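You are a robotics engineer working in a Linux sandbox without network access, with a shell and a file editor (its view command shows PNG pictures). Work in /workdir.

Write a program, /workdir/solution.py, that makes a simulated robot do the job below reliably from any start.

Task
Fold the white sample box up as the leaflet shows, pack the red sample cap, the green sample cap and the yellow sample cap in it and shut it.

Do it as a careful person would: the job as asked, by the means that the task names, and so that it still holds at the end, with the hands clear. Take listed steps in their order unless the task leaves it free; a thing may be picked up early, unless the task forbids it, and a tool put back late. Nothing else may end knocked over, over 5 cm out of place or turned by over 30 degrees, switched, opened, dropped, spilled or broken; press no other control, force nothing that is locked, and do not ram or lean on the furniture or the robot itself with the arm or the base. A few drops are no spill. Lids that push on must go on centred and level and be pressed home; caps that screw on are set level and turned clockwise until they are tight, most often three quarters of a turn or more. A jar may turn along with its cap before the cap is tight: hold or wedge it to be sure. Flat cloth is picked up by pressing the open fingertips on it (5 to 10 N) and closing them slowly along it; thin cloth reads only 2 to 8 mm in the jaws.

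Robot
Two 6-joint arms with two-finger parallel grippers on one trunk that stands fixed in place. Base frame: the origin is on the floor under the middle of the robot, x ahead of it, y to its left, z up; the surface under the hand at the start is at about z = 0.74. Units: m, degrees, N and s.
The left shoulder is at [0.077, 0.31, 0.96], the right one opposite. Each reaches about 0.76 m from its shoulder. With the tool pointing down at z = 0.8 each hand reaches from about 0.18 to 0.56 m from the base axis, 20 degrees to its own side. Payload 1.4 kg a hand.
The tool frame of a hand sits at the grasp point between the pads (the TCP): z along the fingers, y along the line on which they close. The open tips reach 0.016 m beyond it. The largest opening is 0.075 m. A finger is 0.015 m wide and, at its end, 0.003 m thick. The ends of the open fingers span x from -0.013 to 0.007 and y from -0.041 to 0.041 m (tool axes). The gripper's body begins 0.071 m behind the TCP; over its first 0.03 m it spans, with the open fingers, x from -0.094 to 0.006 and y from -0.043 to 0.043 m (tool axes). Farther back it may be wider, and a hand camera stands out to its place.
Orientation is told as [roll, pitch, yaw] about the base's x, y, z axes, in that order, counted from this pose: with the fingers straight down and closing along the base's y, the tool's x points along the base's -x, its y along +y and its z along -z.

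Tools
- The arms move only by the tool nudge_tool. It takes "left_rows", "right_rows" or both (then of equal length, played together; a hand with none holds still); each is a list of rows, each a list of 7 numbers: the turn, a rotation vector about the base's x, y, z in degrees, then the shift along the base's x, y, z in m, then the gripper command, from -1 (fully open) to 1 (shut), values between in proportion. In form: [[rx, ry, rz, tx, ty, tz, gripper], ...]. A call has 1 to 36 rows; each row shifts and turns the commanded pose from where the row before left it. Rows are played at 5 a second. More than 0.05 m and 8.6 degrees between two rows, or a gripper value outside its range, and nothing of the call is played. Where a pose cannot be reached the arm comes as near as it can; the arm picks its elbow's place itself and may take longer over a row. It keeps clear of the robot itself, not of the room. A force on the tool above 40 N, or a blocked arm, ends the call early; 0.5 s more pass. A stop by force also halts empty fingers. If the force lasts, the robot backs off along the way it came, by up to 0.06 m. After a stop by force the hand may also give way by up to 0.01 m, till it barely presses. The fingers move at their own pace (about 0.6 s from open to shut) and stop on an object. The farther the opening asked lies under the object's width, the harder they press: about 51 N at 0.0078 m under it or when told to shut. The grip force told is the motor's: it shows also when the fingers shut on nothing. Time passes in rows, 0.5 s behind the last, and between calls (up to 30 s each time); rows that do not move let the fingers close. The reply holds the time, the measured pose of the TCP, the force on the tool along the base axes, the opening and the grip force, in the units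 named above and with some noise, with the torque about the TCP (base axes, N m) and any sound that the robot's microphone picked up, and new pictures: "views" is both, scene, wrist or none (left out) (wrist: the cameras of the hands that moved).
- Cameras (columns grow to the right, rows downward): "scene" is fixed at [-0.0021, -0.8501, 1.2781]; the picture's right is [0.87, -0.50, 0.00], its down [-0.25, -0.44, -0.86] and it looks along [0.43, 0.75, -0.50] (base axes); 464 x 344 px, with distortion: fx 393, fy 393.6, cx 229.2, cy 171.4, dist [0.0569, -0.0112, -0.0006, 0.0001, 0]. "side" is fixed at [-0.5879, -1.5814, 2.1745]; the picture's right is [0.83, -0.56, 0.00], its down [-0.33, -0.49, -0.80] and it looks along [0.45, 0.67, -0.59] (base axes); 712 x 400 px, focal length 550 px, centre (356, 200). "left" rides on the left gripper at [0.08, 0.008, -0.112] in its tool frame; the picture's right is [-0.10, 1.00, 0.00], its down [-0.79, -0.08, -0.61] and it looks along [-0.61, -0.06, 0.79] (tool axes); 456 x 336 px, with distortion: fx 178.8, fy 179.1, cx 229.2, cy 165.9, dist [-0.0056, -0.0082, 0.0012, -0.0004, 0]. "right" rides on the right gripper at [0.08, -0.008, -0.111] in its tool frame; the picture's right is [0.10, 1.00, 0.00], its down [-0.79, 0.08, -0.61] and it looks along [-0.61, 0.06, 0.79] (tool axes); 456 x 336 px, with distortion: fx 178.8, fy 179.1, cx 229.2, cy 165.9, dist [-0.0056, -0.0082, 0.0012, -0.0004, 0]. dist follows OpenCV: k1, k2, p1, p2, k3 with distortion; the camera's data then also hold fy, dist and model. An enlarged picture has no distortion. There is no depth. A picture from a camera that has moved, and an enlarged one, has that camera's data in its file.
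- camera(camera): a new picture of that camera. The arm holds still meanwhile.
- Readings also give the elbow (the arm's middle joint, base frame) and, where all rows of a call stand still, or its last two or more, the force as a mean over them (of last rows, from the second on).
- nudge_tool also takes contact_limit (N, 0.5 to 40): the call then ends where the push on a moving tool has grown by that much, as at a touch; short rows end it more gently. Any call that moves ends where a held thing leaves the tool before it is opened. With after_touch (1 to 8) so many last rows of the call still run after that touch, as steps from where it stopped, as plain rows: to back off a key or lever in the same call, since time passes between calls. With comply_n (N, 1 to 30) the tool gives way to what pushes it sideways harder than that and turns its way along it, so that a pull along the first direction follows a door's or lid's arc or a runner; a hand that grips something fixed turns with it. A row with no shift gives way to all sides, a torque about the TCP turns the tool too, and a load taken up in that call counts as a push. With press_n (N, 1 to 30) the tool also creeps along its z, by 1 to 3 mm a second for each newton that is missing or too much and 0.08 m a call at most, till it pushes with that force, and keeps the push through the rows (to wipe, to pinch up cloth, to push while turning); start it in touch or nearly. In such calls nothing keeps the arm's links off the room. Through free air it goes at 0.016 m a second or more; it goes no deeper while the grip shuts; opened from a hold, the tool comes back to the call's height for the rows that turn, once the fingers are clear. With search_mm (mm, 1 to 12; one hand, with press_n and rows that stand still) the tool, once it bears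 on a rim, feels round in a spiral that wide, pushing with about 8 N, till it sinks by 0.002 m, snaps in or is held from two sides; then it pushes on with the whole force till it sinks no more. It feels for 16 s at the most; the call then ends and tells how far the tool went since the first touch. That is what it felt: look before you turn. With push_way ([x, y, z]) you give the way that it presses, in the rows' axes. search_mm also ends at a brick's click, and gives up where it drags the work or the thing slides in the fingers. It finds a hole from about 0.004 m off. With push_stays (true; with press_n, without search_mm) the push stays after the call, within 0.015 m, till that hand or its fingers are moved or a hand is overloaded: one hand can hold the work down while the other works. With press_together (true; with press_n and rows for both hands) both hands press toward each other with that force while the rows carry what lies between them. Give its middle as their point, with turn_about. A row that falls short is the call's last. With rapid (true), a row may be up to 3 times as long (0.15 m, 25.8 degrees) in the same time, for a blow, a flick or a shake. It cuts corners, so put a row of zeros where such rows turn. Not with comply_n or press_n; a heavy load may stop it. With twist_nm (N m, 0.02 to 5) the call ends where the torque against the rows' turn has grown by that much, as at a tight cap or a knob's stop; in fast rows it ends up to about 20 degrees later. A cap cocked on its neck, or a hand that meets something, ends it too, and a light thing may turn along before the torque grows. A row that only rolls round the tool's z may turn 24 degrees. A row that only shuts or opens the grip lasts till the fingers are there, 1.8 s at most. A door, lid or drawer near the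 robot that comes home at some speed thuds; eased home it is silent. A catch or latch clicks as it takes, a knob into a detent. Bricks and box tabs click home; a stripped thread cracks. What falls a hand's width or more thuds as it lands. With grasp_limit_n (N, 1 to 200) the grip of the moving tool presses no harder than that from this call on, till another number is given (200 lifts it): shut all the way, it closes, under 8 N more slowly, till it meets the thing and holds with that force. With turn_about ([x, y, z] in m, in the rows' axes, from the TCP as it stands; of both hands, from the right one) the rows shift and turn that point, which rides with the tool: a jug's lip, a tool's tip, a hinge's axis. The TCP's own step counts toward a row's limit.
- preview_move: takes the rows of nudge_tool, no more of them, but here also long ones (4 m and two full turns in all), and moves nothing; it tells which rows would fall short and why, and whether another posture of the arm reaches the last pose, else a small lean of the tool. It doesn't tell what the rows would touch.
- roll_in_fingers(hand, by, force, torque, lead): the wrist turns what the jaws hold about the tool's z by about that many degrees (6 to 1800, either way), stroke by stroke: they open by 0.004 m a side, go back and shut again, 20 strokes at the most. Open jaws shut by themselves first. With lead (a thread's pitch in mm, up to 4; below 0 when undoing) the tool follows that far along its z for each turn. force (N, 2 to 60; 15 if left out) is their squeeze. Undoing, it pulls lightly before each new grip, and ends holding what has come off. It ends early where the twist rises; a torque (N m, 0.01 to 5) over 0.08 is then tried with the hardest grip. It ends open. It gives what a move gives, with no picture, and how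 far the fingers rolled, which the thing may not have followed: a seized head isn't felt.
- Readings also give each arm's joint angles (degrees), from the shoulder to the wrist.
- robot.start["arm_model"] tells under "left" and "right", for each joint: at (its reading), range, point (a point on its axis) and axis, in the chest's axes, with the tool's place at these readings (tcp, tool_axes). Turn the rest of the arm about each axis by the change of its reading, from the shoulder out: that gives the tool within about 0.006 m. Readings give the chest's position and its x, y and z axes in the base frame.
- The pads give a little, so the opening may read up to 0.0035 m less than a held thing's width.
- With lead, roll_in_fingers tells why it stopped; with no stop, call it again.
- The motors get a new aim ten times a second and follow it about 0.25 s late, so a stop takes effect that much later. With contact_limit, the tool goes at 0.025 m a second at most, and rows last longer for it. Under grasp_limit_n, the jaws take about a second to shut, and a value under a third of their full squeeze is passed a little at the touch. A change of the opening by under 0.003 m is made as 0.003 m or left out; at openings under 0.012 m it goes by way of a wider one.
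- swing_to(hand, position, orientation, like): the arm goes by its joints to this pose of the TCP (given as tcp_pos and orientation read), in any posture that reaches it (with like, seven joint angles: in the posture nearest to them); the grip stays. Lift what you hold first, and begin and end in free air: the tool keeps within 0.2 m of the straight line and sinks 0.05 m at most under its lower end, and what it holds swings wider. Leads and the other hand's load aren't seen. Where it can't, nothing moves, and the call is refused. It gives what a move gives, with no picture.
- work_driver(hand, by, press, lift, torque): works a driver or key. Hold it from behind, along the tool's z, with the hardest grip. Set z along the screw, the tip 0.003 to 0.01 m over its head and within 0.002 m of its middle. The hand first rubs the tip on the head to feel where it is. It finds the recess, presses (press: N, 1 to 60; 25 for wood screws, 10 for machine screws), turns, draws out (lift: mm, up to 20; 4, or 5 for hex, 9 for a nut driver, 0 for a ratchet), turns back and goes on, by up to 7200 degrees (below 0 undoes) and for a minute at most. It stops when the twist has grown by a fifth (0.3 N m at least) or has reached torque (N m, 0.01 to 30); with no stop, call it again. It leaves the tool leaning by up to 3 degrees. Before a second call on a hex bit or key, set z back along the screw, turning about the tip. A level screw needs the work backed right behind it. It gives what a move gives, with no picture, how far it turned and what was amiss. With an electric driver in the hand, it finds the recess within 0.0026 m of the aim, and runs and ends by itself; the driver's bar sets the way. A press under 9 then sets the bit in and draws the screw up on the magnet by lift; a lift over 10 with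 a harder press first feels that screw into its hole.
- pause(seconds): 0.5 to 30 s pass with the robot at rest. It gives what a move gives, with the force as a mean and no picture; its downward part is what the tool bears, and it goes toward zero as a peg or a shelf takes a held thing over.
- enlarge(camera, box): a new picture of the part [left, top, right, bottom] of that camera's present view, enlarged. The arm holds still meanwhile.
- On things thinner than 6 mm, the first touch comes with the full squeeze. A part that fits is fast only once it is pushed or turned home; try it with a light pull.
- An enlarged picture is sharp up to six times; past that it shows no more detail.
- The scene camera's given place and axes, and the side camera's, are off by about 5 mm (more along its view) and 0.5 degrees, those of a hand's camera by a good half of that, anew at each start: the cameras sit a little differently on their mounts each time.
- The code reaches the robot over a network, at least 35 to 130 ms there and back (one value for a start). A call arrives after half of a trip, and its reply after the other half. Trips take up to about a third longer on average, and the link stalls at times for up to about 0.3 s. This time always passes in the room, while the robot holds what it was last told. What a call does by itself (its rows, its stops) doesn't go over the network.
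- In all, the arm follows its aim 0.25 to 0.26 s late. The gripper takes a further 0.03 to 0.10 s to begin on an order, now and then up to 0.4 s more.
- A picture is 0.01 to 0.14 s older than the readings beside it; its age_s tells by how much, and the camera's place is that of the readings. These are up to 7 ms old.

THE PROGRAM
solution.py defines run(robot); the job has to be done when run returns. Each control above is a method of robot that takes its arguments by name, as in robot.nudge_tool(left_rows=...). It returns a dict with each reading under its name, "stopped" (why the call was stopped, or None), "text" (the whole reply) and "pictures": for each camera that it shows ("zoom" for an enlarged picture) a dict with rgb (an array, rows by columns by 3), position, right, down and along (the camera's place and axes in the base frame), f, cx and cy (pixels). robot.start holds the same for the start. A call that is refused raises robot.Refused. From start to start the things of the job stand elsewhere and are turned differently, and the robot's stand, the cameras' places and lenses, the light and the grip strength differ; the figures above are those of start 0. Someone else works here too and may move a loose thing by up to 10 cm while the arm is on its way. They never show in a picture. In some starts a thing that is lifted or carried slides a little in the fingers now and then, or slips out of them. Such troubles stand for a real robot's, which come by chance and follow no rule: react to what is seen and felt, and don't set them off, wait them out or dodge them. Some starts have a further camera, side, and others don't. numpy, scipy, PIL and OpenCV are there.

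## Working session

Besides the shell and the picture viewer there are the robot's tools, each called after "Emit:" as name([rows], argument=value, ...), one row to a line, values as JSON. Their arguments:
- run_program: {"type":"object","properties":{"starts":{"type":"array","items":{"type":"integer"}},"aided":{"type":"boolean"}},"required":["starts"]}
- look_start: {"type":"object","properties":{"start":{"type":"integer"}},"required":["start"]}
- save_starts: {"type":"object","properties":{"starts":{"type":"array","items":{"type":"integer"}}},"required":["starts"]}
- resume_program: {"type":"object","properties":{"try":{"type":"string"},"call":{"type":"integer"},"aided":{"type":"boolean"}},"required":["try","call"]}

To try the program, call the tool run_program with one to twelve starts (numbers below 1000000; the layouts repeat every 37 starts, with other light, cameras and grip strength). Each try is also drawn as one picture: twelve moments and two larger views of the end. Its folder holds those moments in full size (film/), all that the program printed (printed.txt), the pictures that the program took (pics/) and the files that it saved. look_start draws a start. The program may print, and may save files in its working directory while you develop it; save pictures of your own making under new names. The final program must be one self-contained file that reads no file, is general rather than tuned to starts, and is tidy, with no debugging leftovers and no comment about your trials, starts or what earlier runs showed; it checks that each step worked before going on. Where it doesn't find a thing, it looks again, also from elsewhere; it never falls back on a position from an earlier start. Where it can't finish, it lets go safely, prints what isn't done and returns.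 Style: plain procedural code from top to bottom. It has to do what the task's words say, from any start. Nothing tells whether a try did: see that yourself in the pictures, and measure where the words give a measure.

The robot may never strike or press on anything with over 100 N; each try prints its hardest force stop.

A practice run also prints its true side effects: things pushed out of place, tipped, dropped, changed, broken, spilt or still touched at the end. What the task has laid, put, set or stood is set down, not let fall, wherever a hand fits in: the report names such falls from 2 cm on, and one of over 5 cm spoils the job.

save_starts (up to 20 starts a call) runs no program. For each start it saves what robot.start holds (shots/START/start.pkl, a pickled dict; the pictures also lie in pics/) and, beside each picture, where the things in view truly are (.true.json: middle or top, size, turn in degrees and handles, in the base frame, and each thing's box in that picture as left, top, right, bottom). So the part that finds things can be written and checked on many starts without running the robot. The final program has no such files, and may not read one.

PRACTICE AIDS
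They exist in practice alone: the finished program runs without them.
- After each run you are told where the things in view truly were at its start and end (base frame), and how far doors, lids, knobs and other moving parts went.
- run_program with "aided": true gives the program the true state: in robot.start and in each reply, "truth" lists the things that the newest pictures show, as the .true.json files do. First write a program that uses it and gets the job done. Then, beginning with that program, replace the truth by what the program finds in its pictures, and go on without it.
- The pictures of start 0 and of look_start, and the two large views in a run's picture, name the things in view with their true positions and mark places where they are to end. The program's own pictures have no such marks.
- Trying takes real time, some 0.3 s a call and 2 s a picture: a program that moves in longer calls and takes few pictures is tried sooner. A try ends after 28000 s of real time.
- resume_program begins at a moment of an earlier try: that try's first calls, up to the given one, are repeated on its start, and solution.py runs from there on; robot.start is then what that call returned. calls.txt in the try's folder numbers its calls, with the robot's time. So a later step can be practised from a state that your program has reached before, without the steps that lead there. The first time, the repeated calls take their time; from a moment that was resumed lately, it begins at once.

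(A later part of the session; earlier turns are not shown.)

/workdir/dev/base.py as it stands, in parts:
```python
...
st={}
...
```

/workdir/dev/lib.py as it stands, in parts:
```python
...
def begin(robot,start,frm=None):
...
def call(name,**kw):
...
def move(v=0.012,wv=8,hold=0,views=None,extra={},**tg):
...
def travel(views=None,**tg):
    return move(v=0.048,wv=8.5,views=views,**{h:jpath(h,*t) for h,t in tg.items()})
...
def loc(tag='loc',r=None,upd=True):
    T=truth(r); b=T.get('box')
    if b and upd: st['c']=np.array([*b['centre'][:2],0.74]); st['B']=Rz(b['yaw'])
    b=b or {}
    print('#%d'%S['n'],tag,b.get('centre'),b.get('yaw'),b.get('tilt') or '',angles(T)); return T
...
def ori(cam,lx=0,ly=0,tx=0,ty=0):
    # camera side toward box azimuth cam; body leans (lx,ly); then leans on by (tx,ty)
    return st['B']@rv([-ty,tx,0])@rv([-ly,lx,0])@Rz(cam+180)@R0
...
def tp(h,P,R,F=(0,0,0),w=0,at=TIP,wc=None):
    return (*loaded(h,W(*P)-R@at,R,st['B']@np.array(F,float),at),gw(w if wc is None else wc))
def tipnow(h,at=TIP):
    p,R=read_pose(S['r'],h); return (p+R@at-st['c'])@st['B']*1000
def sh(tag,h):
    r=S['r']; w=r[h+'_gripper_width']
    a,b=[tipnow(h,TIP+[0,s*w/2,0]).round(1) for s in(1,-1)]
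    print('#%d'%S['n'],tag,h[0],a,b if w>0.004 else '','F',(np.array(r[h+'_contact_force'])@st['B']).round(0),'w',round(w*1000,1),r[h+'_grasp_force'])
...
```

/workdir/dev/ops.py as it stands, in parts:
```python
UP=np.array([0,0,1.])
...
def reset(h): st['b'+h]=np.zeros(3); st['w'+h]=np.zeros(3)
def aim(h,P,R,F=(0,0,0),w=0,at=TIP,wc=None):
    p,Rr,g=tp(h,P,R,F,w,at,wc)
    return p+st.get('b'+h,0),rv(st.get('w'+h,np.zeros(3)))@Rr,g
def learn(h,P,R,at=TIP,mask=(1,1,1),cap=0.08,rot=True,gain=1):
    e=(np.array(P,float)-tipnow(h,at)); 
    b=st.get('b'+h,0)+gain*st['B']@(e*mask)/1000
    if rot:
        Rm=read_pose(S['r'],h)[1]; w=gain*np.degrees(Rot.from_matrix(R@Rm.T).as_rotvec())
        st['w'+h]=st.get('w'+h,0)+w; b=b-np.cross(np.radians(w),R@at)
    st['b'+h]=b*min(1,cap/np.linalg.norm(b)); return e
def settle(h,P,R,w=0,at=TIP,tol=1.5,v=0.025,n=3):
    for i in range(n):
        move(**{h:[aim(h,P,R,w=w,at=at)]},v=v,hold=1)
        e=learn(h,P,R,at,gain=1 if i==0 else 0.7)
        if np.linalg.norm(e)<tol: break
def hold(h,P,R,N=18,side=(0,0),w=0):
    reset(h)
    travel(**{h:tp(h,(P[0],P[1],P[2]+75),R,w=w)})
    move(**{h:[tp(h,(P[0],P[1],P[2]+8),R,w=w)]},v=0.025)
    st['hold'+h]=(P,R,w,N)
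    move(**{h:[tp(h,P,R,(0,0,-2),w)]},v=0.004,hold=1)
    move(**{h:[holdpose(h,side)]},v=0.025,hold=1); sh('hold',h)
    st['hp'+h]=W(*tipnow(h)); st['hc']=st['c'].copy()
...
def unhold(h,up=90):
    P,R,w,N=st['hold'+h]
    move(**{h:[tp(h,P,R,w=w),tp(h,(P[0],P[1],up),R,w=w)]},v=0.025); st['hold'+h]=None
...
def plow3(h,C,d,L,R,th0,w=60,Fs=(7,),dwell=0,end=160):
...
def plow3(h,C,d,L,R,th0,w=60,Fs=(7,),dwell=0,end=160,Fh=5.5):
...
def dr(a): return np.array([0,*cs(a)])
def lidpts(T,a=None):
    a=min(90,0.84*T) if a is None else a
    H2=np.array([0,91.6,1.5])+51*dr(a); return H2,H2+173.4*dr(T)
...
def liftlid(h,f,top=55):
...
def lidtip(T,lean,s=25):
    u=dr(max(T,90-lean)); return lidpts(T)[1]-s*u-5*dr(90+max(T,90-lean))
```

Emit:
resume_program(try="059_start2", call=446, aided=true)

```text
start 2: the program ran to its end; ended at 722 s after 28 calls; force stops 0; side effects: sample carton lid is still touched; picture: runs/060_start2/film.png
truly, at the start (base frame, m): white sample box middle [0.409, -0.18, 0.741], turned 172.0 degrees; red sample cap middle [0.278, 0.177, 0.753], turned 145.0 degrees; white sample box inside top [0.409, -0.182, 0.743], turned 172.0 degrees; green sample cap middle [0.496, 0.147, 0.753], turned 28.0 degrees; yellow sample cap middle [0.381, 0.129, 0.753], turned 1.0 degrees; white sample box right side middle [0.298, -0.164, 0.741], turned to 0.0 degrees (shut 90.0, open 0.0); white sample box right front ear middle [0.315, -0.048, 0.741], turned to -0.0 degrees (shut 90.0, open 0.0); white sample box front wall middle [0.426, -0.064, 0.741], turned to -0.0 degrees (shut 90.0, open 0.0); white sample box right back ear middle [0.282, -0.28, 0.741], turned to 0.0 degrees (shut 90.0, open 0.0); purple paste jar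 middle [0.235, 0.345, 0.759], turned -90.0 degrees; white sample box inner wall middle [0.434, -0.007, 0.741], turned to 0.0 degrees (shut 90.0, open 0.0); white sample box wall top middle [0.43, -0.035, 0.741], turned to -0.0 degrees (shut 90.0, open 0.0); white sample box back wall middle [0.393, -0.296, 0.741], turned to -0.0 degrees (shut 90.0, open 0.0); white sample box left side middle [0.52, -0.196, 0.741], turned to 0.0 degrees (shut 90.0, open 0.0); teal box middle [0.42, 0.43, 0.767], turned -90.0 degrees; white sample box left front ear middle [0.537, -0.08, 0.741], turned to -0.0 degrees (shut 90.0, open 0.0)
truly, at the end (base frame, m): white sample box middle [0.412, 0.04, 0.741], turned 179.0 degrees; red sample cap middle [0.374, 0.062, 0.756], turned 129.0 degrees; white sample box inside top [0.412, 0.039, 0.743], turned 179.0 degrees; green sample cap middle [0.445, 0.062, 0.756], turned 2.0 degrees; yellow sample cap middle [0.405, 0.003, 0.756], turned -42.0 degrees; white sample box lid flap middle [0.414, 0.114, 0.875], turned to 39.5 degrees (shut 90.0, open 0.0); white sample box wall top middle [0.415, 0.129, 0.793], turned to 81.2 degrees (shut 90.0, open 0.0); white sample box lid middle [0.412, 0.018, 0.835], turned to 66.3 degrees (shut 90.0, open 0.0); white sample box front wall middle [0.415, 0.132, 0.767], turned to 89.5 degrees (shut 90.0, open 0.0); white sample box inner wall middle [0.415, 0.125, 0.768], turned to 97.9 degrees (shut 90.0, open 0.0); white sample box left lid wing middle [0.494, 0.029, 0.82], turned to 91.7 degrees (shut 90.0, open 0.0); white sample box right lid wing middle [0.335, 0.033, 0.82], turned to 103.4 degrees (shut 90.0, open 0.0); white sample box left side middle [0.499, 0.038, 0.767], turned to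 90.8 degrees (shut 90.0, open 0.0); white sample box right side middle [0.326, 0.042, 0.767], turned to 90.6 degrees (shut 90.0, open 0.0); white sample box back wall middle [0.41, -0.054, 0.767], turned to 83.8 degrees (shut 90.0, open 0.0); white sample box left back ear middle [0.468, -0.05, 0.767], turned to 89.3 degrees (shut 90.0, open 0.0)
truly, parts that move: white sample box right side turns from 90 (shut) to 0 (open) degrees: 0 at the start, 0 to 90.8 on the way, 90.6 at the end; white sample box right front ear turns from 90 (shut) to 0 (open) degrees: -0 at the start, -0 to -0 on the way, -0 at the end; white sample box front wall turns from 90 (shut) to 0 (open) degrees: -0 at the start, -0 to 89.6 on the way, 89.5 at the end; white sample box right back ear turns from 90 (shut) to 0 (open) degrees: 0 at the start, 0 to 90 on the way, 90 at the end; white sample box inner wall turns from 90 (shut) to 0 (open) degrees: 0 at the start, 0 to 98 on the way, 97.9 at the end; white sample box wall top turns from 90 (shut) to 0 (open) degrees: -0 at the start, -0 to 81.2 on the way, 81.2 at the end; white sample box back wall turns from 90 (shut) to 0 (open) degrees: -0 at the start, -0 to 90.5 on the way, 83.8 at the end; white sample box left side turns from 90 (shut) to 0 (open) degrees: 0 at the start, 0 to 90.8 on the way, 90.8 at the end
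#448 125 [-0. -6.  5.] [0.419, 0.034, 0.741] 178.0  iw=98 fw=90 lf=89 wt=81 l=32 rs=91 rlw=103 ls=91 llw=92 bw=90 rbe=90
#450 133 [ 1. -3.  1.] [0.419, 0.034, 0.741] 178.0  iw=98 fw=90 lf=89 wt=81 l=40 rs=91 ls=91 rlw=103 llw=92 bw=90 rbe=90
#452 loc [0.42, 0.04, 0.741] 179.0  lf=82 l=39 wt=81 fw=90 iw=98 rlw=103 llw=92 bw=90 ls=91 rs=91 lbe=90
#454 142 [ 1.  4. -3.] [0.419, 0.046, 0.741] 179.0  lf=82 l=47 wt=81 fw=90 iw=98 rlw=103 llw=92 ls=91 rs=91 bw=90 lbe=90
#456 150 [ 1.  4. -5.] [0.419, 0.047, 0.741] 179.0  lf=82 l=54 wt=81 fw=90 iw=98 rlw=103 llw=92 ls=91 rs=91 bw=90 lbe=90
#458 157 [ 0.  1. -2.] [0.419, 0.047, 0.741] 179.0  l=62 lf=82 wt=81 fw=90 iw=98 rlw=103 llw=92 ls=91 rs=91 bw=90 lbe=90
#460 163 [0. 0. 0.] [0.419, 0.047, 0.741] 179.0  l=70 lf=82 wt=81 fw=90 iw=98 rlw=103 llw=92 ls=91 rs=91 bw=90 lbe=90
#462 168 [ 0. -1.  0.] [0.419, 0.047, 0.741] 179.0  l=76 lf=82 wt=81 fw=90 iw=98 rlw=103 llw=92 ls=91 rs=91 bw=90 lbe=90
#464 173 [-0. -1. -2.] [0.419, 0.047, 0.741] 179.0  l=80 lf=70 wt=81 iw=98 fw=90 rlw=103 llw=92 ls=91 rs=91 bw=90 lbe=90
#466 177 [ 0. -0. -4.] [0.419, 0.047, 0.741] 179.0  l=84 lf=55 wt=81 iw=98 fw=90 rlw=103 llw=92 ls=91 rs=91 bw=90 lbe=90
#468 180 [-0. -0. -7.] [0.419, 0.047, 0.741] 179.0  l=86 lf=42 wt=81 iw=98 fw=90 rlw=103 llw=92 ls=91 rs=91 bw=90 lbe=90
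#470 loc [0.419, 0.047, 0.741] 179.0  l=88 lf=10 wt=81 iw=98 fw=90 rlw=103 llw=92 ls=91 rs=91 bw=90 lbe=90
#472 loc [0.412, 0.04, 0.741] 179.0  lf=40 wt=81 l=66 fw=90 iw=98 llw=92 rlw=103 ls=91 rs=91 bw=84 lbe=89
#474 loc [0.412, 0.04, 0.741] 179.0  lf=40 wt=81 l=66 fw=90 iw=98 llw=92 rlw=103 ls=91 rs=91 bw=84 lbe=89
```

```bash
cd /workdir; cat > dev/e13.py <<'EOF'
def run(robot):
    begin(robot,2,('060_start2',460)); st['lax']=0; h='right'; R=ori(0,0,0,0,30); loc()
    def step(T,s=25,N=0,left=None):
        P=lidtip(T,45,s); F=(0.5*dr(T+90)-0.7*UP)*1.2-N*UP; kw={}
        if left: kw['left']=[aim('left',left[0],RL,left[1])]
        move(right=[aim(h,P,R,F)],**kw,v=0.008,hold=1); e=learn(h,P,R,gain=0.0,cap=0.03); loc('%d %s %s'%(T,e.round(0),tipnow('left').round(0)),upd=False)
    RL=ori(0,0,0,0,-45); reset('left'); settle('left',(0,-115,75),RL,n=2)
    step(163,left=((0,-95,72),(0,0,0)))
    step(164,left=((0,-88,70),(0,1,0)))
    step(167,left=((0,-86,66),(0,1,0)))
    step(168,N=2,left=((0,-84,64),(0,2,0)))
    step(168,N=3,left=((0,-80,63),(0,3,0)))
    step(168,N=3,left=((0,-78,63),(0,4,0)))
    step(172,N=2,left=((0,-84,63),(0,1,0)))
    step(176,N=2,left=((0,-115,75),(0,0,0)))
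    step(180,N=3)
    move(right=[aim(h,lidtip(180,45),R,(0,0,-10))],v=0.01,hold=10); loc(upd=False)
    move(right=[aim(h,lidtip(180,45),R),aim(h,lidtip(180,45)+[0,10,90],R)],v=0.01,hold=3); loc()
    call('pause',seconds=20); loc()
EOF
cat dev/lib.py dev/ops.py dev/e13.py > solution.py
```

```text
(no output)
```

Emit:
resume_program(try="060_start2", call=460, aided=true)

```text
start 2: the program ran to its end; ended at 734 s after 27 calls; force stops 0; side effects: sample carton lid is still touched; picture: runs/061_start2/film.png
truly, at the start (base frame, m): white sample box middle [0.409, -0.18, 0.741], turned 172.0 degrees; red sample cap middle [0.278, 0.177, 0.753], turned 145.0 degrees; white sample box inside top [0.409, -0.182, 0.743], turned 172.0 degrees; green sample cap middle [0.496, 0.147, 0.753], turned 28.0 degrees; yellow sample cap middle [0.381, 0.129, 0.753], turned 1.0 degrees; white sample box right side middle [0.298, -0.164, 0.741], turned to 0.0 degrees (shut 90.0, open 0.0); white sample box right front ear middle [0.315, -0.048, 0.741], turned to -0.0 degrees (shut 90.0, open 0.0); white sample box front wall middle [0.426, -0.064, 0.741], turned to -0.0 degrees (shut 90.0, open 0.0); white sample box right back ear middle [0.282, -0.28, 0.741], turned to 0.0 degrees (shut 90.0, open 0.0); purple paste jar middle [0.235, 0.345, 0.759], turned -90.0 degrees; white sample box inner wall middle [0.434, -0.007, 0.741], turned to 0.0 degrees (shut 90.0, open 0.0); white sample box wall top middle [0.43, -0.035, 0.741], turned to -0.0 degrees (shut 90.0, open 0.0); white sample box back wall middle [0.393, -0.296, 0.741], turned to -0.0 degrees (shut 90.0, open 0.0); white sample box left side middle [0.52, -0.196, 0.741],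 turned to 0.0 degrees (shut 90.0, open 0.0); teal box middle [0.42, 0.43, 0.767], turned -90.0 degrees; white sample box left front ear middle [0.537, -0.08, 0.741], turned to -0.0 degrees (shut 90.0, open 0.0)
truly, at the end (base frame, m): white sample box middle [0.424, 0.068, 0.741], turned -179.0 degrees; red sample cap middle [0.385, 0.088, 0.756], turned 132.0 degrees; white sample box inside top [0.424, 0.066, 0.743], turned -179.0 degrees; green sample cap middle [0.456, 0.091, 0.756], turned 4.0 degrees; yellow sample cap middle [0.418, 0.03, 0.756], turned -39.0 degrees; white sample box wall top middle [0.422, 0.156, 0.793], turned to 81.6 degrees (shut 90.0, open 0.0); white sample box lid flap middle [0.423, 0.127, 0.878], turned to 74.7 degrees (shut 90.0, open 0.0); white sample box front wall middle [0.422, 0.16, 0.767], turned to 89.5 degrees (shut 90.0, open 0.0); white sample box inner wall middle [0.422, 0.152, 0.768], turned to 97.5 degrees (shut 90.0, open 0.0); white sample box lid middle [0.424, 0.041, 0.842], turned to 62.3 degrees (shut 90.0, open 0.0); white sample box right front ear middle [0.365, 0.155, 0.767], turned to 89.6 degrees (shut 90.0, open 0.0); white sample box right lid wing middle [0.347, 0.053, 0.828], turned to 103.3 degrees (shut 90.0, open 0.0); white sample box left lid wing middle [0.506, 0.056, 0.827], turned to 91.7 degrees (shut 90.0, open 0.0); white sample box right side middle [0.338, 0.066, 0.767], turned to 90.6 degrees (shut 90.0, open 0.0); white sample box left side middle [0.51, 0.069, 0.767], turned to 90.8 degrees (shut 90.0, open 0.0); white sample box back wall middle [0.426, -0.027, 0.767], turned to 82.7 degrees (shut 90.0, open 0.0)
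truly, parts that move: white sample box right side turns from 90 (shut) to 0 (open) degrees: 0 at the start, 0 to 90.6 on the way, 90.6 at the end; white sample box right front ear turns from 90 (shut) to 0 (open) degrees: -0 at the start, -0 to 90.1 on the way, 89.6 at the end; white sample box front wall turns from 90 (shut) to 0 (open) degrees: -0 at the start, -0 to 90.5 on the way, 89.5 at the end; white sample box right back ear turns from 90 (shut) to 0 (open) degrees: 0 at the start, 0 to 0 on the way, 0 at the end; white sample box inner wall turns from 90 (shut) to 0 (open) degrees: 0 at the start, 0 to 98 on the way, 97.5 at the end; white sample box wall top turns from 90 (shut) to 0 (open) degrees: -0 at the start, -0 to 81.6 on the way, 81.6 at the end; white sample box back wall turns from 90 (shut) to 0 (open) degrees: -0 at the start, -0 to 90.5 on the way, 82.7 at the end; white sample box left side turns from 90 (shut) to 0 (open) degrees: 0 at the start, 0 to 90.8 on the way, 90.8 at the end
#461 loc [0.419, 0.047, 0.741] 179.0  l=70 lf=82 wt=81 fw=90 iw=98 rlw=103 llw=92 rfe=90 ls=91 rs=91 bw=90
#465 163 [-1. -4.  5.] [ -1. -96.  71.] [0.418, 0.053, 0.741] 179.0  lf=82 wt=81 l=72 fw=90 iw=98 rfe=90 rlw=103 llw=92 ls=91 rs=91 bw=90
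#467 164 [-1. -4.  3.] [ -0. -89.  71.] [0.418, 0.053, 0.741] 179.0  lf=88 wt=81 l=72 iw=98 fw=90 rfe=90 rlw=103 llw=92 ls=91 rs=91 bw=90
#469 167 [-1. -5.  1.] [ -1. -87.  70.] [0.418, 0.053, 0.741] 179.0  lf=89 wt=81 l=75 iw=98 fw=90 rfe=90 rlw=103 llw=92 ls=91 rs=91 bw=90
#471 168 [-1. -6. -1.] [ -1. -87.  66.] [0.418, 0.053, 0.741] 179.0  lf=89 wt=81 l=75 fw=90 iw=98 rfe=90 rlw=103 llw=92 ls=91 rs=91 bw=90
#473 168 [-1. -7. -1.] [ -2. -87.  66.] [0.418, 0.053, 0.741] 179.0  lf=89 wt=81 l=76 fw=90 iw=98 rfe=90 rlw=103 llw=92 ls=91 rs=91 bw=90
#475 168 [-1. -7. -1.] [ -3. -86.  65.] [0.418, 0.053, 0.741] 179.0  lf=89 wt=81 l=76 fw=90 iw=98 rfe=90 rlw=103 llw=92 ls=91 rs=91 bw=89
#477 172 [ -1.  -8. -11.] [ -2. -89.  64.] [0.418, 0.053, 0.741] 179.0  lf=89 wt=81 l=75 fw=90 iw=98 rfe=90 rlw=103 llw=92 ls=91 rs=91 bw=90
#479 176 [  3.   1. -20.] [   2. -117.   73.] [0.424, 0.063, 0.741] -179.0  lf=89 wt=82 l=75 fw=90 iw=98 rfe=90 rlw=103 llw=92 ls=91 rs=91 bw=90
#481 180 [  3.   0. -29.] [   2. -117.   73.] [0.424, 0.063, 0.741] -179.0  lf=88 wt=82 l=75 fw=90 iw=98 rfe=90 rlw=103 llw=92 ls=91 rs=91 bw=90
#483 loc [0.424, 0.063, 0.741] -179.0  lf=85 wt=82 l=75 fw=90 iw=98 rfe=90 rlw=103 llw=92 ls=91 rs=91 bw=90
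#485 loc [0.424, 0.068, 0.741] -179.0  wt=82 lf=75 fw=90 iw=98 l=62 rfe=90 rlw=103 llw=92 rs=91 ls=91 bw=83
#487 loc [0.424, 0.068, 0.741] -179.0  wt=82 lf=75 fw=90 iw=98 l=62 rfe=90 rlw=103 llw=92 rs=91 ls=91 bw=83
```

```bash
cd /workdir; cat > dev/e13.py <<'EOF'
def run(robot):
    begin(robot,2,('061_start2',467)); st['lax']=0; h='right'; R=ori(0,0,0,0,30); loc()
    def step(T,s=25,N=0,left=None,views=None):
        P=lidtip(T,45,s); F=(0,-0.3,-1.3-N); kw={}
        if left: kw['left']=[aim('left',left[0],RL,left[1])]
        move(right=[aim(h,P,R,F)],**kw,v=0.008,hold=1,views=views); e=learn(h,P,R,gain=0.0,cap=0.03); loc('%d %s %s'%(T,e.round(0),tipnow('left').round(0)),upd=False)
    RL=ori(0,0,0,0,-45)
    step(163,left=((0,-80,76),(0,1,0)))
    step(163,left=((0,-74,76),(0,2,0)),views='both')
    step(167,left=((0,-72,72),(0,2,0)))
    step(170,N=1,left=((0,-72,70),(0,2,0)),views='both')
    step(172,N=2,left=((0,-76,68),(0,1,0)))
    step(174,N=2,left=((0,-115,80),(0,0,0)))
    step(180,N=3)
    move(right=[aim(h,lidtip(180,45),R,(0,0,-10))],v=0.01,hold=10); loc(upd=False)
    move(right=[aim(h,lidtip(180,45),R),aim(h,lidtip(180,45)+[0,10,90],R)],v=0.01,hold=3); loc()
    call('pause',seconds=20); loc()
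EOF
cat dev/lib.py dev/ops.py dev/e13.py > solution.py
```

```text
(no output)
```

Emit:
resume_program(try="061_start2", call=467, aided=true)

```text
start 2: the program ran to its end; ended at 735 s after 21 calls; force stops 0; side effects: sample carton lid is still touched; picture: runs/062_start2/film.png
truly, at the start (base frame, m): white sample box middle [0.409, -0.18, 0.741], turned 172.0 degrees; red sample cap middle [0.278, 0.177, 0.753], turned 145.0 degrees; white sample box inside top [0.409, -0.182, 0.743], turned 172.0 degrees; green sample cap middle [0.496, 0.147, 0.753], turned 28.0 degrees; yellow sample cap middle [0.381, 0.129, 0.753], turned 1.0 degrees; white sample box right side middle [0.298, -0.164, 0.741], turned to 0.0 degrees (shut 90.0, open 0.0); white sample box right front ear middle [0.315, -0.048, 0.741], turned to -0.0 degrees (shut 90.0, open 0.0); white sample box front wall middle [0.426, -0.064, 0.741], turned to -0.0 degrees (shut 90.0, open 0.0); white sample box right back ear middle [0.282, -0.28, 0.741], turned to 0.0 degrees (shut 90.0, open 0.0); purple paste jar middle [0.235, 0.345, 0.759], turned -90.0 degrees; white sample box inner wall middle [0.434, -0.007, 0.741], turned to 0.0 degrees (shut 90.0, open 0.0); white sample box wall top middle [0.43, -0.035, 0.741], turned to -0.0 degrees (shut 90.0, open 0.0); white sample box back wall middle [0.393, -0.296, 0.741], turned to -0.0 degrees (shut 90.0, open 0.0); white sample box left side middle [0.52, -0.196, 0.741], turned to 0.0 degrees (shut 90.0, open 0.0); teal box middle [0.42, 0.43, 0.767], turned -90.0 degrees; white sample box left front ear middle [0.537, -0.08, 0.741], turned to -0.0 degrees (shut 90.0, open 0.0)
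truly, at the end (base frame, m): white sample box middle [0.418, 0.047, 0.741], turned 180.0 degrees; red sample cap middle [0.38, 0.07, 0.756], turned 130.0 degrees; white sample box lid flap middle [0.419, 0.11, 0.86], turned to 92.1 degrees (shut 90.0, open 0.0); white sample box wall top middle [0.419, 0.135, 0.793], turned to 81.2 degrees (shut 90.0, open 0.0); white sample box front wall middle [0.419, 0.139, 0.767], turned to 89.5 degrees (shut 90.0, open 0.0); white sample box inner wall middle [0.419, 0.132, 0.768], turned to 97.9 degrees (shut 90.0, open 0.0); white sample box lid middle [0.418, 0.025, 0.835], turned to 66.3 degrees (shut 90.0, open 0.0); white sample box right lid wing middle [0.341, 0.038, 0.82], turned to 103.3 degrees (shut 90.0, open 0.0); white sample box left lid wing middle [0.5, 0.038, 0.82], turned to 91.7 degrees (shut 90.0, open 0.0); white sample box right side middle [0.332, 0.047, 0.767], turned to 90.6 degrees (shut 90.0, open 0.0); white sample box back wall middle [0.418, -0.047, 0.767], turned to 83.8 degrees (shut 90.0, open 0.0); white sample box right back ear middle [0.361, -0.042, 0.767], turned to 89.3 degrees (shut 90.0, open 0.0); purple paste jar middle [0.235, 0.345, 0.759], turned -90.0 degrees; teal box middle [0.42, 0.43, 0.767], turned -90.0 degrees; box leaflet middle [0.742, -0.121, 0.873], turned -82.0 degrees; white paste jar middle [0.235, 0.515, 0.759], turned -90.0 degrees
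truly, parts that move: white sample box right side turns from 90 (shut) to 0 (open) degrees: 0 at the start, 0 to 90.6 on the way, 90.6 at the end; white sample box right front ear turns from 90 (shut) to 0 (open) degrees: -0 at the start, -0 to -0 on the way, -0 at the end; white sample box front wall turns from 90 (shut) to 0 (open) degrees: -0 at the start, -0 to 89.5 on the way, 89.5 at the end; white sample box right back ear turns from 90 (shut) to 0 (open) degrees: 0 at the start, 0 to 90 on the way, 89.3 at the end; white sample box inner wall turns from 90 (shut) to 0 (open) degrees: 0 at the start, 0 to 98 on the way, 97.9 at the end; white sample box wall top turns from 90 (shut) to 0 (open) degrees: -0 at the start, -0 to 81.2 on the way, 81.2 at the end; white sample box back wall turns from 90 (shut) to 0 (open) degrees: -0 at the start, -0 to 90.5 on the way, 83.8 at the end; white sample box left side turns from 90 (shut) to 0 (open) degrees: 0 at the start, 0 to 90.8 on the way, 90.8 at the end
#468 loc [0.418, 0.053, 0.741] 179.0  lf=88 wt=81 l=72 iw=98 fw=90 rlw=103 llw=92 ls=91 rs=91 bw=90 rbe=90
#470 163 [-1. -4.  6.] [  0. -80.  75.] [0.418, 0.053, 0.741] 179.0  lf=91 wt=81 l=73 iw=98 fw=90 rlw=103 llw=92 ls=91 rs=91 bw=90 rbe=90
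#472 163 [-0. -4.  5.] [  1. -74.  76.] [0.418, 0.051, 0.741] 179.0  lf=99 wt=81 l=74 iw=98 fw=90 rlw=103 llw=92 ls=91 rs=91 bw=90
#474 167 [ 0. -4.  2.] [ -1. -72.  76.] [0.419, 0.048, 0.741] 180.0  lf=100 wt=81 l=77 iw=98 fw=90 rlw=103 llw=92 ls=91 rs=91 bw=90
#476 170 [-0. -4.  7.] [ -1. -72.  73.] [0.418, 0.047, 0.741] 180.0  wt=81 lf=96 l=82 iw=98 fw=90 rlw=103 ls=91 rs=91 bw=90
#478 172 [-1. -5. 12.] [  0. -74.  70.] [0.418, 0.047, 0.741] 180.0  wt=81 lf=94 l=86 iw=98 fw=90 rlw=103 ls=91 rs=91 bw=90
#480 174 [-1. -6. 11.] [   0. -116.   79.] [0.418, 0.047, 0.741] 180.0  wt=81 l=88 lf=92 iw=98 fw=90 rlw=103 ls=91 rs=91 bw=90
#482 180 [-2. -7.  6.] [   0. -116.   79.] [0.418, 0.047, 0.741] 180.0  wt=81 l=92 lf=92 iw=98 fw=90 rlw=103 ls=91 rs=91 bw=90
#484 loc [0.418, 0.047, 0.741] 180.0  wt=81 l=92 lf=92 iw=98 fw=90 rlw=103 ls=91 rs=91 bw=90
#486 loc [0.418, 0.047, 0.741] 180.0  lf=92 wt=81 fw=90 iw=98 l=67 rlw=103 llw=92 rs=91 ls=91 bw=84 rbe=89
#488 loc [0.418, 0.047, 0.741] 180.0  lf=92 wt=81 fw=90 iw=98 l=66 rlw=103 llw=92 rs=91 ls=91 bw=84 rbe=89
```

```bash
cd /workdir; cat >> dev/ops.py <<'EOF'
def raiselid(f):
    hold('left',(8,-50,3),ori(0,0,-12),12)
    liftlid('right',f); h='right'; R=ori(0,0,0,0,45); reset(h); E=lidpts(0)[1]
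    travel(right=aim(h,E+[0,45,70],R)); settle(h,E+[0,20,5],R,n=2)
    move(right=[aim(h,E+[0,-20,4],R)],v=0.01,hold=1)
    def Rl(T): return ori(0,0,0,0,np.interp(T,[50,110],[45,30]))
    for T in (25,50,75,100,122):
        move(right=[aim(h,lidtip(T,45),Rl(T),dr(T+90)*(0.3+T/150))],v=0.02,hold=1); e=learn(h,lidtip(T,45),Rl(T),gain=0.6,cap=0.03)
    loc(upd=False)
    P,RL,w,N=st['holdleft']
    move(left=[tp('left',P,RL),tp('left',(8,-60,72),RL),tp('left',(8,-160,85),ori(0,0,-35))],v=0.02); loc(upd=False); reset(h)
    move(right=[aim(h,lidtip(T,45),Rl(T),(0,-0.3,-1.3)) for T in(130,140,150,160)],v=0.012,hold=15); loc(upd=False)
    move(right=[aim(h,lidtip(T,45)+[0,0,z],Rl(T)) for T,z in((150,2),(140,6),(130,20))],v=0.02,hold=1); return loc()
def tuck(T):
    a,b,f=[T[k]['now'] if k in T else 80 for k in('back wall','lid','lid flap')]; h='left'
    R=ori(0,0,0,0,12); travel(right=tp('right',(0,135,150),R)); hold('right',(0,104,0),R,10)
    RL=ori(0,0,0,0,-50); reset(h)
    def pt(t,f,a=90,off=4): return lidpts(t,a)[1]+25*dr(t+f)-off*dr(t+f+90)
    travel(left=aim(h,pt(a+b,f,a,30),RL)); settle(h,pt(a+b,f,a,12),RL,n=2)
    for t,ff,F in((a+b+5,f,0.3),(152,f+5,1.5),(156,f+15,3),(159,103,4.5),(162,105,4.8),(165,104,4.8),(168,102,4.8)):
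        P=pt(t,ff); u=lidpts(t)[0]-P; u/=np.linalg.norm(u)
        move(left=[aim(h,P,RL,F*u-0.5*UP)],v=0.008,hold=1); e=P-tipnow(h); loc('%d %s'%(t,e.round(0)),upd=False)
    move(left=[aim(h,P,RL),aim(h,P+[0,-22,8],RL),aim(h,(0,-105,125),RL)],v=0.015,hold=1); loc()
    RL=ori(0,0,0,0,-25); reset(h)
    move(left=[aim(h,(0,-55,120),RL),aim(h,(0,-55,56),RL),aim(h,(0,-55,53),RL,(0,0,-7))],v=0.012,hold=20); loc(upd=False)
    move(left=[aim(h,(0,-55,55),RL),aim(h,(0,-55,70),RL)],v=0.004); move(left=[aim(h,(0,-55,150),RL)],v=0.02); loc()
    P,R,w,N=st['holdright']; move(right=[tp('right',P,R),tp('right',(0,125,15),R),tp('right',(0,135,120),R)],v=0.02); loc()
    call('pause',seconds=30); loc()
EOF
cat > dev/e13.py <<'EOF'
def run(robot):
    begin(robot,2,('055_start2',343)); st['lax']=0
    plow3('right',(-82,262),(-1,0),43.5,ori(90,0,20,-5,0),8,dwell=3)
    unhold('left',70); travel(right=tp('right',(0,370,60),ori(0,0,0,0,8),w=35))
    hold('left',(5,200,3),ori(0,14,-24),16)
    T=plow3('right',(0,316),(0,1),43,ori(0,0,0,0,8),16,w=35,end=135,Fs=(),dwell=1)
    unhold('left',100); loc()
    tuck(raiselid(T['lid flap']['now']))
EOF
cat dev/lib.py dev/ops.py dev/e13.py > solution.py
```

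```text
(no output)
```

Emit:
resume_program(try="055_start2", call=343, aided=true)

```text
start 2: the program ran to its end; ended at 721 s after 106 calls; force stops 0; side effects: sample carton lid is still touched; picture: runs/063_start2/film.png
truly, at the start (base frame, m): white sample box middle [0.409, -0.18, 0.741], turned 172.0 degrees; red sample cap middle [0.278, 0.177, 0.753], turned 145.0 degrees; white sample box inside top [0.409, -0.182, 0.743], turned 172.0 degrees; green sample cap middle [0.496, 0.147, 0.753], turned 28.0 degrees; yellow sample cap middle [0.381, 0.129, 0.753], turned 1.0 degrees; white sample box right side middle [0.298, -0.164, 0.741], turned to 0.0 degrees (shut 90.0, open 0.0); white sample box right front ear middle [0.315, -0.048, 0.741], turned to -0.0 degrees (shut 90.0, open 0.0); white sample box front wall middle [0.426, -0.064, 0.741], turned to -0.0 degrees (shut 90.0, open 0.0); white sample box right back ear middle [0.282, -0.28, 0.741], turned to 0.0 degrees (shut 90.0, open 0.0); purple paste jar middle [0.235, 0.345, 0.759], turned -90.0 degrees; white sample box inner wall middle [0.434, -0.007, 0.741], turned to 0.0 degrees (shut 90.0, open 0.0); white sample box wall top middle [0.43, -0.035, 0.741], turned to -0.0 degrees (shut 90.0, open 0.0); white sample box back wall middle [0.393, -0.296, 0.741], turned to -0.0 degrees (shut 90.0, open 0.0); white sample box left side middle [0.52, -0.196, 0.741], turned to 0.0 degrees (shut 90.0, open 0.0); teal box middle [0.42, 0.43, 0.767], turned -90.0 degrees; white sample box left front ear middle [0.537, -0.08, 0.741], turned to -0.0 degrees (shut 90.0, open 0.0)
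truly, at the end (base frame, m): white sample box middle [0.409, 0.072, 0.741], turned -176.0 degrees; red sample cap middle [0.37, 0.086, 0.756], turned 134.0 degrees; white sample box inside top [0.409, 0.071, 0.743], turned -176.0 degrees; green sample cap middle [0.44, 0.095, 0.756], turned 6.0 degrees; yellow sample cap middle [0.406, 0.032, 0.756], turned -37.0 degrees; white sample box lid middle [0.418, -0.049, 0.868], turned to 38.7 degrees (shut 90.0, open 0.0); white sample box right lid wing middle [0.339, -0.036, 0.871], turned to 103.3 degrees (shut 90.0, open 0.0); white sample box left lid wing middle [0.494, -0.024, 0.871], turned to 100.5 degrees (shut 90.0, open 0.0); white sample box lid flap middle [0.416, -0.028, 0.961], turned to 73.0 degrees (shut 90.0, open 0.0); white sample box back wall middle [0.417, -0.035, 0.762], turned to 51.9 degrees (shut 90.0, open 0.0); white sample box wall top middle [0.402, 0.161, 0.793], turned to 81.1 degrees (shut 90.0, open 0.0); white sample box right back ear middle [0.358, -0.021, 0.767], turned to 87.7 degrees (shut 90.0, open 0.0); white sample box left back ear middle [0.473, -0.012, 0.767], turned to 89.1 degrees (shut 90.0, open 0.0); white sample box inner wall middle [0.403, 0.157, 0.768], turned to 98.0 degrees (shut 90.0, open 0.0); white sample box front wall middle [0.402, 0.164, 0.767], turned to 89.5 degrees (shut 90.0, open 0.0); white sample box left side middle [0.495, 0.079, 0.767], turned to 90.8 degrees (shut 90.0, open 0.0)
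truly, parts that move: white sample box right side turns from 90 (shut) to 0 (open) degrees: 0 at the start, 0 to 90.8 on the way, 90.6 at the end; white sample box right front ear turns from 90 (shut) to 0 (open) degrees: -0 at the start, -0 to -0 on the way, -0 at the end; white sample box front wall turns from 90 (shut) to 0 (open) degrees: -0 at the start, -0 to 89.5 on the way, 89.5 at the end; white sample box right back ear turns from 90 (shut) to 0 (open) degrees: 0 at the start, 0 to 90 on the way, 87.7 at the end; white sample box inner wall turns from 90 (shut) to 0 (open) degrees: 0 at the start, 0 to 98 on the way, 98 at the end; white sample box wall top turns from 90 (shut) to 0 (open) degrees: -0 at the start, -0 to 81.1 on the way, 81.1 at the end; white sample box back wall turns from 90 (shut) to 0 (open) degrees: -0 at the start, -0 to 90.5 on the way, 51.9 at the end; white sample box left side turns from 90 (shut) to 0 (open) degrees: 0 at the start, 0 to 90.8 on the way, 90.8 at the end
] -178.0  lf=75 rlw=104 llw=101 rbe=86 lbe=89 rs=91 ls=91 wt=81 iw=98
#389 hold l [  7.8 -48.9   0.7]  F [ 0. -1. 13.] w 0.0 43.8
#393 grip r [ -0.1 321.9  23.9]  F [ 0. -0.  0.] w 2.5 13.8
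#394 lifted r [ -4.7 213.3 201.6]  F [-0.  1.  1.] w 2.5 13.7
#395 loc [0.408, 0.038, 0.741] -178.0  lf=63 iw=98 fw=90 wt=81 rs=91 l=14 ls=91 rlw=104 llw=101 rbe=87 lbe=89
#397 loc [0.409, 0.038, 0.741] -178.0  lf=70 iw=98 fw=90 wt=81 lfe=90 rs=91 l=2 ls=91 rlw=104 llw=101 rbe=86
#400 left [0.409, 0.038, 0.741] -178.0  iw=98 fw=90 wt=81 lfe=90 lf=70 rs=91 ls=91 l=-1 rlw=104 rbe=86 llw=101
#410 loc [0.409, 0.038, 0.741] -178.0  iw=98 fw=90 lf=70 wt=81 l=28 rs=91 rlw=103 llw=101 ls=91 bw=90 rbe=90
#412 loc [0.409, 0.042, 0.742] -178.0  lf=70 l=27 wt=81 fw=90 rlw=103 iw=98 llw=101 bw=90 rbe=90 lbe=90 rs=91
#414 loc [0.409, 0.045, 0.741] -178.0  l=68 lf=70 wt=81 llw=101 rlw=103 fw=90 iw=98 ls=91 rs=91 bw=90 lbe=90
#416 loc [0.409, 0.046, 0.742] -178.0  lf=70 l=51 wt=81 fw=90 iw=98 rlw=103 llw=101 bw=76 ls=91 rs=91 lbe=90
#421 hold r [ -4.3 108.1  -0.3]  F [-1.  0. 12.] w 0.0 43.7
#426 131 [1. 0. 2.] [0.409, 0.064, 0.741] -177.0  bw=60 lbe=89 rbe=88 lf=73 l=46 wt=81 llw=100 rlw=103 ls=91 rs=91 iw=98
#428 152 [-0. -2.  1.] [0.409, 0.064, 0.741] -177.0  bw=60 lbe=89 rbe=88 wt=81 iw=98 fw=90 l=45 llw=100 rlw=103 lf=73 rs=91
#430 156 [-1. -5. -0.] [0.409, 0.064, 0.741] -177.0  bw=60 wt=81 lbe=89 rbe=88 iw=98 fw=90 l=45 rs=91 llw=100 ls=91 rlw=103
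#432 159 [-1. -6. -2.] [0.409, 0.064, 0.741] -177.0  bw=60 wt=81 lbe=89 rbe=88 iw=98 fw=90 l=45 rs=91 ls=91 llw=100 rlw=103
#434 162 [-1. -9. -3.] [0.409, 0.064, 0.741] -177.0  bw=60 wt=81 lbe=89 iw=98 rbe=88 fw=90 l=45 rs=91 ls=91 llw=100 rlw=103
#436 165 [ -1. -10.  -4.] [0.409, 0.064, 0.741] -177.0  bw=60 wt=81 iw=98 fw=90 lbe=89 rbe=88 l=45 rs=91 ls=91 llw=100 rlw=103
#438 168 [ -2. -11.  -6.] [0.409, 0.064, 0.741] -177.0  bw=60 wt=81 iw=98 fw=90 lbe=89 rbe=88 l=45 rs=91 ls=91 llw=100 rlw=103
#440 loc [0.409, 0.064, 0.741] -177.0  bw=60 lbe=89 rbe=88 wt=81 iw=98 fw=90 l=45 llw=100 rlw=103 ls=91 rs=91
#442 loc [0.409, 0.064, 0.741] -177.0  wt=81 iw=98 bw=60 fw=90 lbe=89 rbe=88 rs=91 ls=91 l=44 llw=100 rlw=103
#445 loc [0.409, 0.064, 0.741] -177.0  bw=60 lbe=89 rbe=88 wt=81 l=44 lf=73 iw=98 fw=90 llw=100 rlw=103 ls=91
#447 loc [0.409, 0.072, 0.741] -176.0  l=39 rlw=103 llw=100 lf=73 bw=52 wt=81 rbe=88 lbe=89 iw=98 fw=90 rs=91
#449 loc [0.409, 0.072, 0.741] -176.0  l=39 rlw=103 llw=100 lf=73 bw=52 wt=81 rbe=88 lbe=89 iw=98 fw=90 ls=91
```

```bash
cd /workdir; python3 - <<'EOF'
s=open('dev/ops.py').read()
s=s.replace("R=ori(0,0,0,0,12); travel(right=tp('right',(0,135,150),R)); hold('right',(0,104,0),R,10)",
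"R=ori(0,0,0,0,12); H=lidpts(a+b,a)[0]; yb=H[1]+9; reset('right'); travel(right=tp('right',(0,165,150),R)); move(right=[tp('right',(0,160,20),R)],v=0.03); settle('right',(0,yb+12,6),R,n=2)\n    move(right=[aim('right',(0,yb,4),R),aim('right',(0,yb,0),R,(0,0,-2))],v=0.004,hold=1); move(right=[aim('right',(0,yb,0),R,(0,-1,-10))],v=0.02,hold=1); sh('stop','right'); loc(upd=False); st['holdright']=((0,yb,0),R,0,10); H=H+[0,2,1]")
s=s.replace("def pt(t,f,a=90,off=4): return lidpts(t,a)[1]+25*dr(t+f)-off*dr(t+f+90)","def pt(t,f,a=90,off=4): return H+173.4*dr(t)+25*dr(t+f)-off*dr(t+f+90)")
s=s.replace("u=lidpts(t)[0]-P; u/=np.linalg.norm(u)","u=H-P; u/=np.linalg.norm(u)")
s=s.replace("((a+b+5,f,0.3),(152,f+5,1.5)","((a+b+5,f,0.3),(143,f+2,0.8),(152,f+5,1.5)")
s=s.replace("tp('right',(0,125,15),R),tp('right',(0,135,120),R)","tp('right',(0,140,15),R),tp('right',(0,150,120),R)")
open('dev/ops.py','w').write(s)
EOF
cat > dev/e13.py <<'EOF'
def run(robot):
    begin(robot,2,('063_start2',416)); st['lax']=0
    tuck(loc())
EOF
cat dev/lib.py dev/ops.py dev/e13.py > solution.py
```

```text
(no output)
```

Emit:
resume_program(try="063_start2", call=416, aided=true)

```text
start 2: the program ran to its end; ended at 725 s after 38 calls; force stops 0; side effects: sample carton lid is still touched; picture: runs/064_start2/film.png
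truly, at the start (base frame, m): white sample box middle [0.409, -0.18, 0.741], turned 172.0 degrees; red sample cap middle [0.278, 0.177, 0.753], turned 145.0 degrees; white sample box inside top [0.409, -0.182, 0.743], turned 172.0 degrees; green sample cap middle [0.496, 0.147, 0.753], turned 28.0 degrees; yellow sample cap middle [0.381, 0.129, 0.753], turned 1.0 degrees; white sample box right side middle [0.298, -0.164, 0.741], turned to 0.0 degrees (shut 90.0, open 0.0); white sample box right front ear middle [0.315, -0.048, 0.741], turned to -0.0 degrees (shut 90.0, open 0.0); white sample box front wall middle [0.426, -0.064, 0.741], turned to -0.0 degrees (shut 90.0, open 0.0); white sample box right back ear middle [0.282, -0.28, 0.741], turned to 0.0 degrees (shut 90.0, open 0.0); purple paste jar middle [0.235, 0.345, 0.759], turned -90.0 degrees; white sample box inner wall middle [0.434, -0.007, 0.741], turned to 0.0 degrees (shut 90.0, open 0.0); white sample box wall top middle [0.43, -0.035, 0.741], turned to -0.0 degrees (shut 90.0, open 0.0); white sample box back wall middle [0.393, -0.296, 0.741], turned to -0.0 degrees (shut 90.0, open 0.0); white sample box left side middle [0.52, -0.196, 0.741], turned to 0.0 degrees (shut 90.0, open 0.0); teal box middle [0.42, 0.43, 0.767], turned -90.0 degrees; white sample box left front ear middle [0.537, -0.08, 0.741], turned to -0.0 degrees (shut 90.0, open 0.0)
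truly, at the end (base frame, m): white sample box middle [0.408, 0.097, 0.741], turned -173.0 degrees; red sample cap middle [0.366, 0.097, 0.756], turned 138.0 degrees; green sample cap middle [0.436, 0.112, 0.756], turned 11.0 degrees; yellow sample cap middle [0.405, 0.05, 0.756], turned -33.0 degrees; white sample box lid middle [0.424, -0.044, 0.857], turned to 50.7 degrees (shut 90.0, open 0.0); white sample box right lid wing middle [0.345, -0.033, 0.862], turned to 103.3 degrees (shut 90.0, open 0.0); white sample box lid flap middle [0.422, -0.032, 0.952], turned to 69.9 degrees (shut 90.0, open 0.0); white sample box left lid wing middle [0.499, -0.015, 0.862], turned to 100.5 degrees (shut 90.0, open 0.0); white sample box wall top middle [0.397, 0.185, 0.793], turned to 81.1 degrees (shut 90.0, open 0.0); white sample box back wall middle [0.42, -0.015, 0.756], turned to 34.3 degrees (shut 90.0, open 0.0); white sample box inner wall middle [0.398, 0.181, 0.768], turned to 98.0 degrees (shut 90.0, open 0.0); white sample box right back ear middle [0.36, 0.001, 0.767], turned to 86.4 degrees (shut 90.0, open 0.0); white sample box front wall middle [0.397, 0.188, 0.767], turned to 89.5 degrees (shut 90.0, open 0.0); white sample box left back ear middle [0.475, 0.015, 0.767], turned to 89.1 degrees (shut 90.0, open 0.0); white sample box right front ear middle [0.341, 0.178, 0.767], turned to 89.6 degrees (shut 90.0, open 0.0); white sample box right side middle [0.322, 0.087, 0.767], turned to 90.5 degrees (shut 90.0, open 0.0)
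truly, parts that move: white sample box right side turns from 90 (shut) to 0 (open) degrees: 0 at the start, 0 to 90.8 on the way, 90.5 at the end; white sample box right front ear turns from 90 (shut) to 0 (open) degrees: -0 at the start, -0 to 89.6 on the way, 89.6 at the end; white sample box front wall turns from 90 (shut) to 0 (open) degrees: -0 at the start, -0 to 89.5 on the way, 89.5 at the end; white sample box right back ear turns from 90 (shut) to 0 (open) degrees: 0 at the start, 0 to 90 on the way, 86.4 at the end; white sample box inner wall turns from 90 (shut) to 0 (open) degrees: 0 at the start, 0 to 98 on the way, 98 at the end; white sample box wall top turns from 90 (shut) to 0 (open) degrees: -0 at the start, -0 to 81.1 on the way, 81.1 at the end; white sample box back wall turns from 90 (shut) to 0 (open) degrees: -0 at the start, -0 to 90.5 on the way, 34.3 at the end; white sample box left side turns from 90 (shut) to 0 (open) degrees: 0 at the start, 0 to 90.8 on the way, 90.8 at the end
#417 loc [0.409, 0.046, 0.742] -178.0  lf=70 l=51 wt=81 fw=90 iw=98 rlw=103 llw=101 bw=76 ls=91 rs=91 lbe=90 rbe=89
#423 stop r [  1.6 113.2  -0.4]  F [ 1.  1. 12.] w 0.0 44.0
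#424 loc [0.407, 0.08, 0.741] -175.0  bw=36 wt=81 fw=90 rbe=87 iw=98 lbe=89 l=56 rlw=103 llw=100 ls=91 rs=90 lf=70
#429 131 [-1.  0.  2.] [0.407, 0.081, 0.741] -175.0  bw=36 rbe=87 lbe=89 l=55 lf=70 rlw=103 llw=100 wt=81 rs=90 iw=98 fw=90 ls=91
#431 143 [ 0. -1.  2.] [0.407, 0.081, 0.742] -175.0  bw=36 rbe=87 lbe=89 l=55 wt=81 rlw=103 iw=98 fw=90 llw=100 lf=70 ls=91 rs=90
#433 152 [-0. -2.  3.] [0.407, 0.081, 0.741] -175.0  bw=36 rbe=87 wt=81 lbe=89 l=55 iw=98 fw=90 rlw=103 ls=91 rs=90 llw=100 lf=70
#435 156 [-2. -5.  1.] [0.407, 0.081, 0.742] -175.0  bw=36 wt=81 rbe=87 lbe=89 iw=98 fw=90 l=55 ls=91 rs=90 rlw=103 llw=100 lf=70
#437 159 [-3. -8. -1.] [0.407, 0.081, 0.742] -175.0  bw=36 wt=81 rbe=87 iw=98 lbe=89 fw=90 l=55 ls=91 rs=90 rlw=103 llw=100 lf=70
#439 162 [ -3. -10.  -2.] [0.407, 0.081, 0.741] -175.0  bw=36 wt=81 rbe=87 iw=98 fw=90 lbe=89 l=55 rs=90 ls=91 rlw=103 llw=100 lf=70
#441 165 [ -3. -11.  -3.] [0.407, 0.081, 0.741] -175.0  bw=36 wt=81 iw=98 rbe=87 fw=90 lbe=89 l=55 rs=90 ls=91 rlw=103 llw=100 lf=70
#443 168 [ -3. -12.  -5.] [0.407, 0.081, 0.741] -175.0  bw=36 wt=81 iw=98 fw=90 rbe=87 lbe=89 l=55 rs=90 ls=91 rlw=103 llw=100 lf=70
#445 loc [0.407, 0.081, 0.741] -175.0  bw=36 rbe=87 wt=81 lbe=89 l=55 iw=98 fw=90 rlw=103 llw=100 ls=91 rs=90 lf=70
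#447 loc [0.407, 0.081, 0.742] -175.0  wt=81 iw=98 fw=90 bw=36 rbe=87 lbe=89 l=55 rs=90 ls=91 rlw=103 llw=100 lf=70
#450 loc [0.407, 0.081, 0.741] -175.0  bw=36 rbe=87 lbe=89 l=55 wt=81 rlw=103 iw=98 fw=90 llw=100 rs=90 ls=91 lf=70
#452 loc [0.408, 0.097, 0.741] -173.0  l=51 rlw=103 lf=70 llw=100 wt=81 bw=34 iw=98 rbe=86 fw=90 lbe=89 rs=90 ls=91
#454 loc [0.408, 0.097, 0.741] -173.0  l=51 rlw=103 lf=70 llw=100 wt=81 bw=34 iw=98 rbe=86 fw=90 lbe=89 rs=90 ls=91
```

```bash
cd /workdir; ls runs/064_start2/pics runs/064_start2/film | head -50; cat dev/mont.py; python3 dev/mont.py 3 0.6 $(ls runs/064_start2/pics/*.png | sed -n '1p;2p;$p')
```

```text
runs/064_start2/film:
00_538s.png
01_567s.png
02_567s.png
03_599s.png
04_599s.png
05_631s.png
06_631s.png
07_666s.png
08_666s.png
09_725s.png
10_725s.png
11_725s.png

runs/064_start2/pics:
483_zoom.json
483_zoom.png
484_zoom.json
484_zoom.png
491_zoom.json
491_zoom.png
497_zoom.json
497_zoom.png
499_zoom.json
499_zoom.png
501_zoom.json
501_zoom.png
503_zoom.json
503_zoom.png
505_zoom.json
505_zoom.png
507_zoom.json
507_zoom.png
509_zoom.json
509_zoom.png
511_zoom.json
511_zoom.png
513_zoom.json
513_zoom.png
515_zoom.json
515_zoom.png
518_zoom.json
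518_zoom.png
520_zoom.json
520_zoom.png
523_zoom.json
523_zoom.png
import sys
from PIL import Image,ImageDraw
def mont(fs,cols,out='/workdir/pics/m.png',sc=1.0):
    ims=[Image.open(f).convert('RGB') if isinstance(f,str) else Image.fromarray(f) for f in fs]
    w=int(max(i.width for i in ims)*sc); h=int(max(i.height for i in ims)*sc)
    W=Image.new('RGB',(w*cols,h*((len(ims)+cols-1)//cols)))
    for i,im in enumerate(ims):
        im=im.resize((int(im.width*sc),int(im.height*sc)),Image.LANCZOS)
        if isinstance(fs[i],str): ImageDraw.Draw(im).text((3,3),fs[i].split('/')[-1][:-4],fill=(255,255,0))
        W.paste(im,((i%cols)*w,(i//cols)*h))
    W.save(out)
if __name__=='__main__':
    mont(sys.argv[3:],int(sys.argv[1]),sc=float(sys.argv[2]))
```

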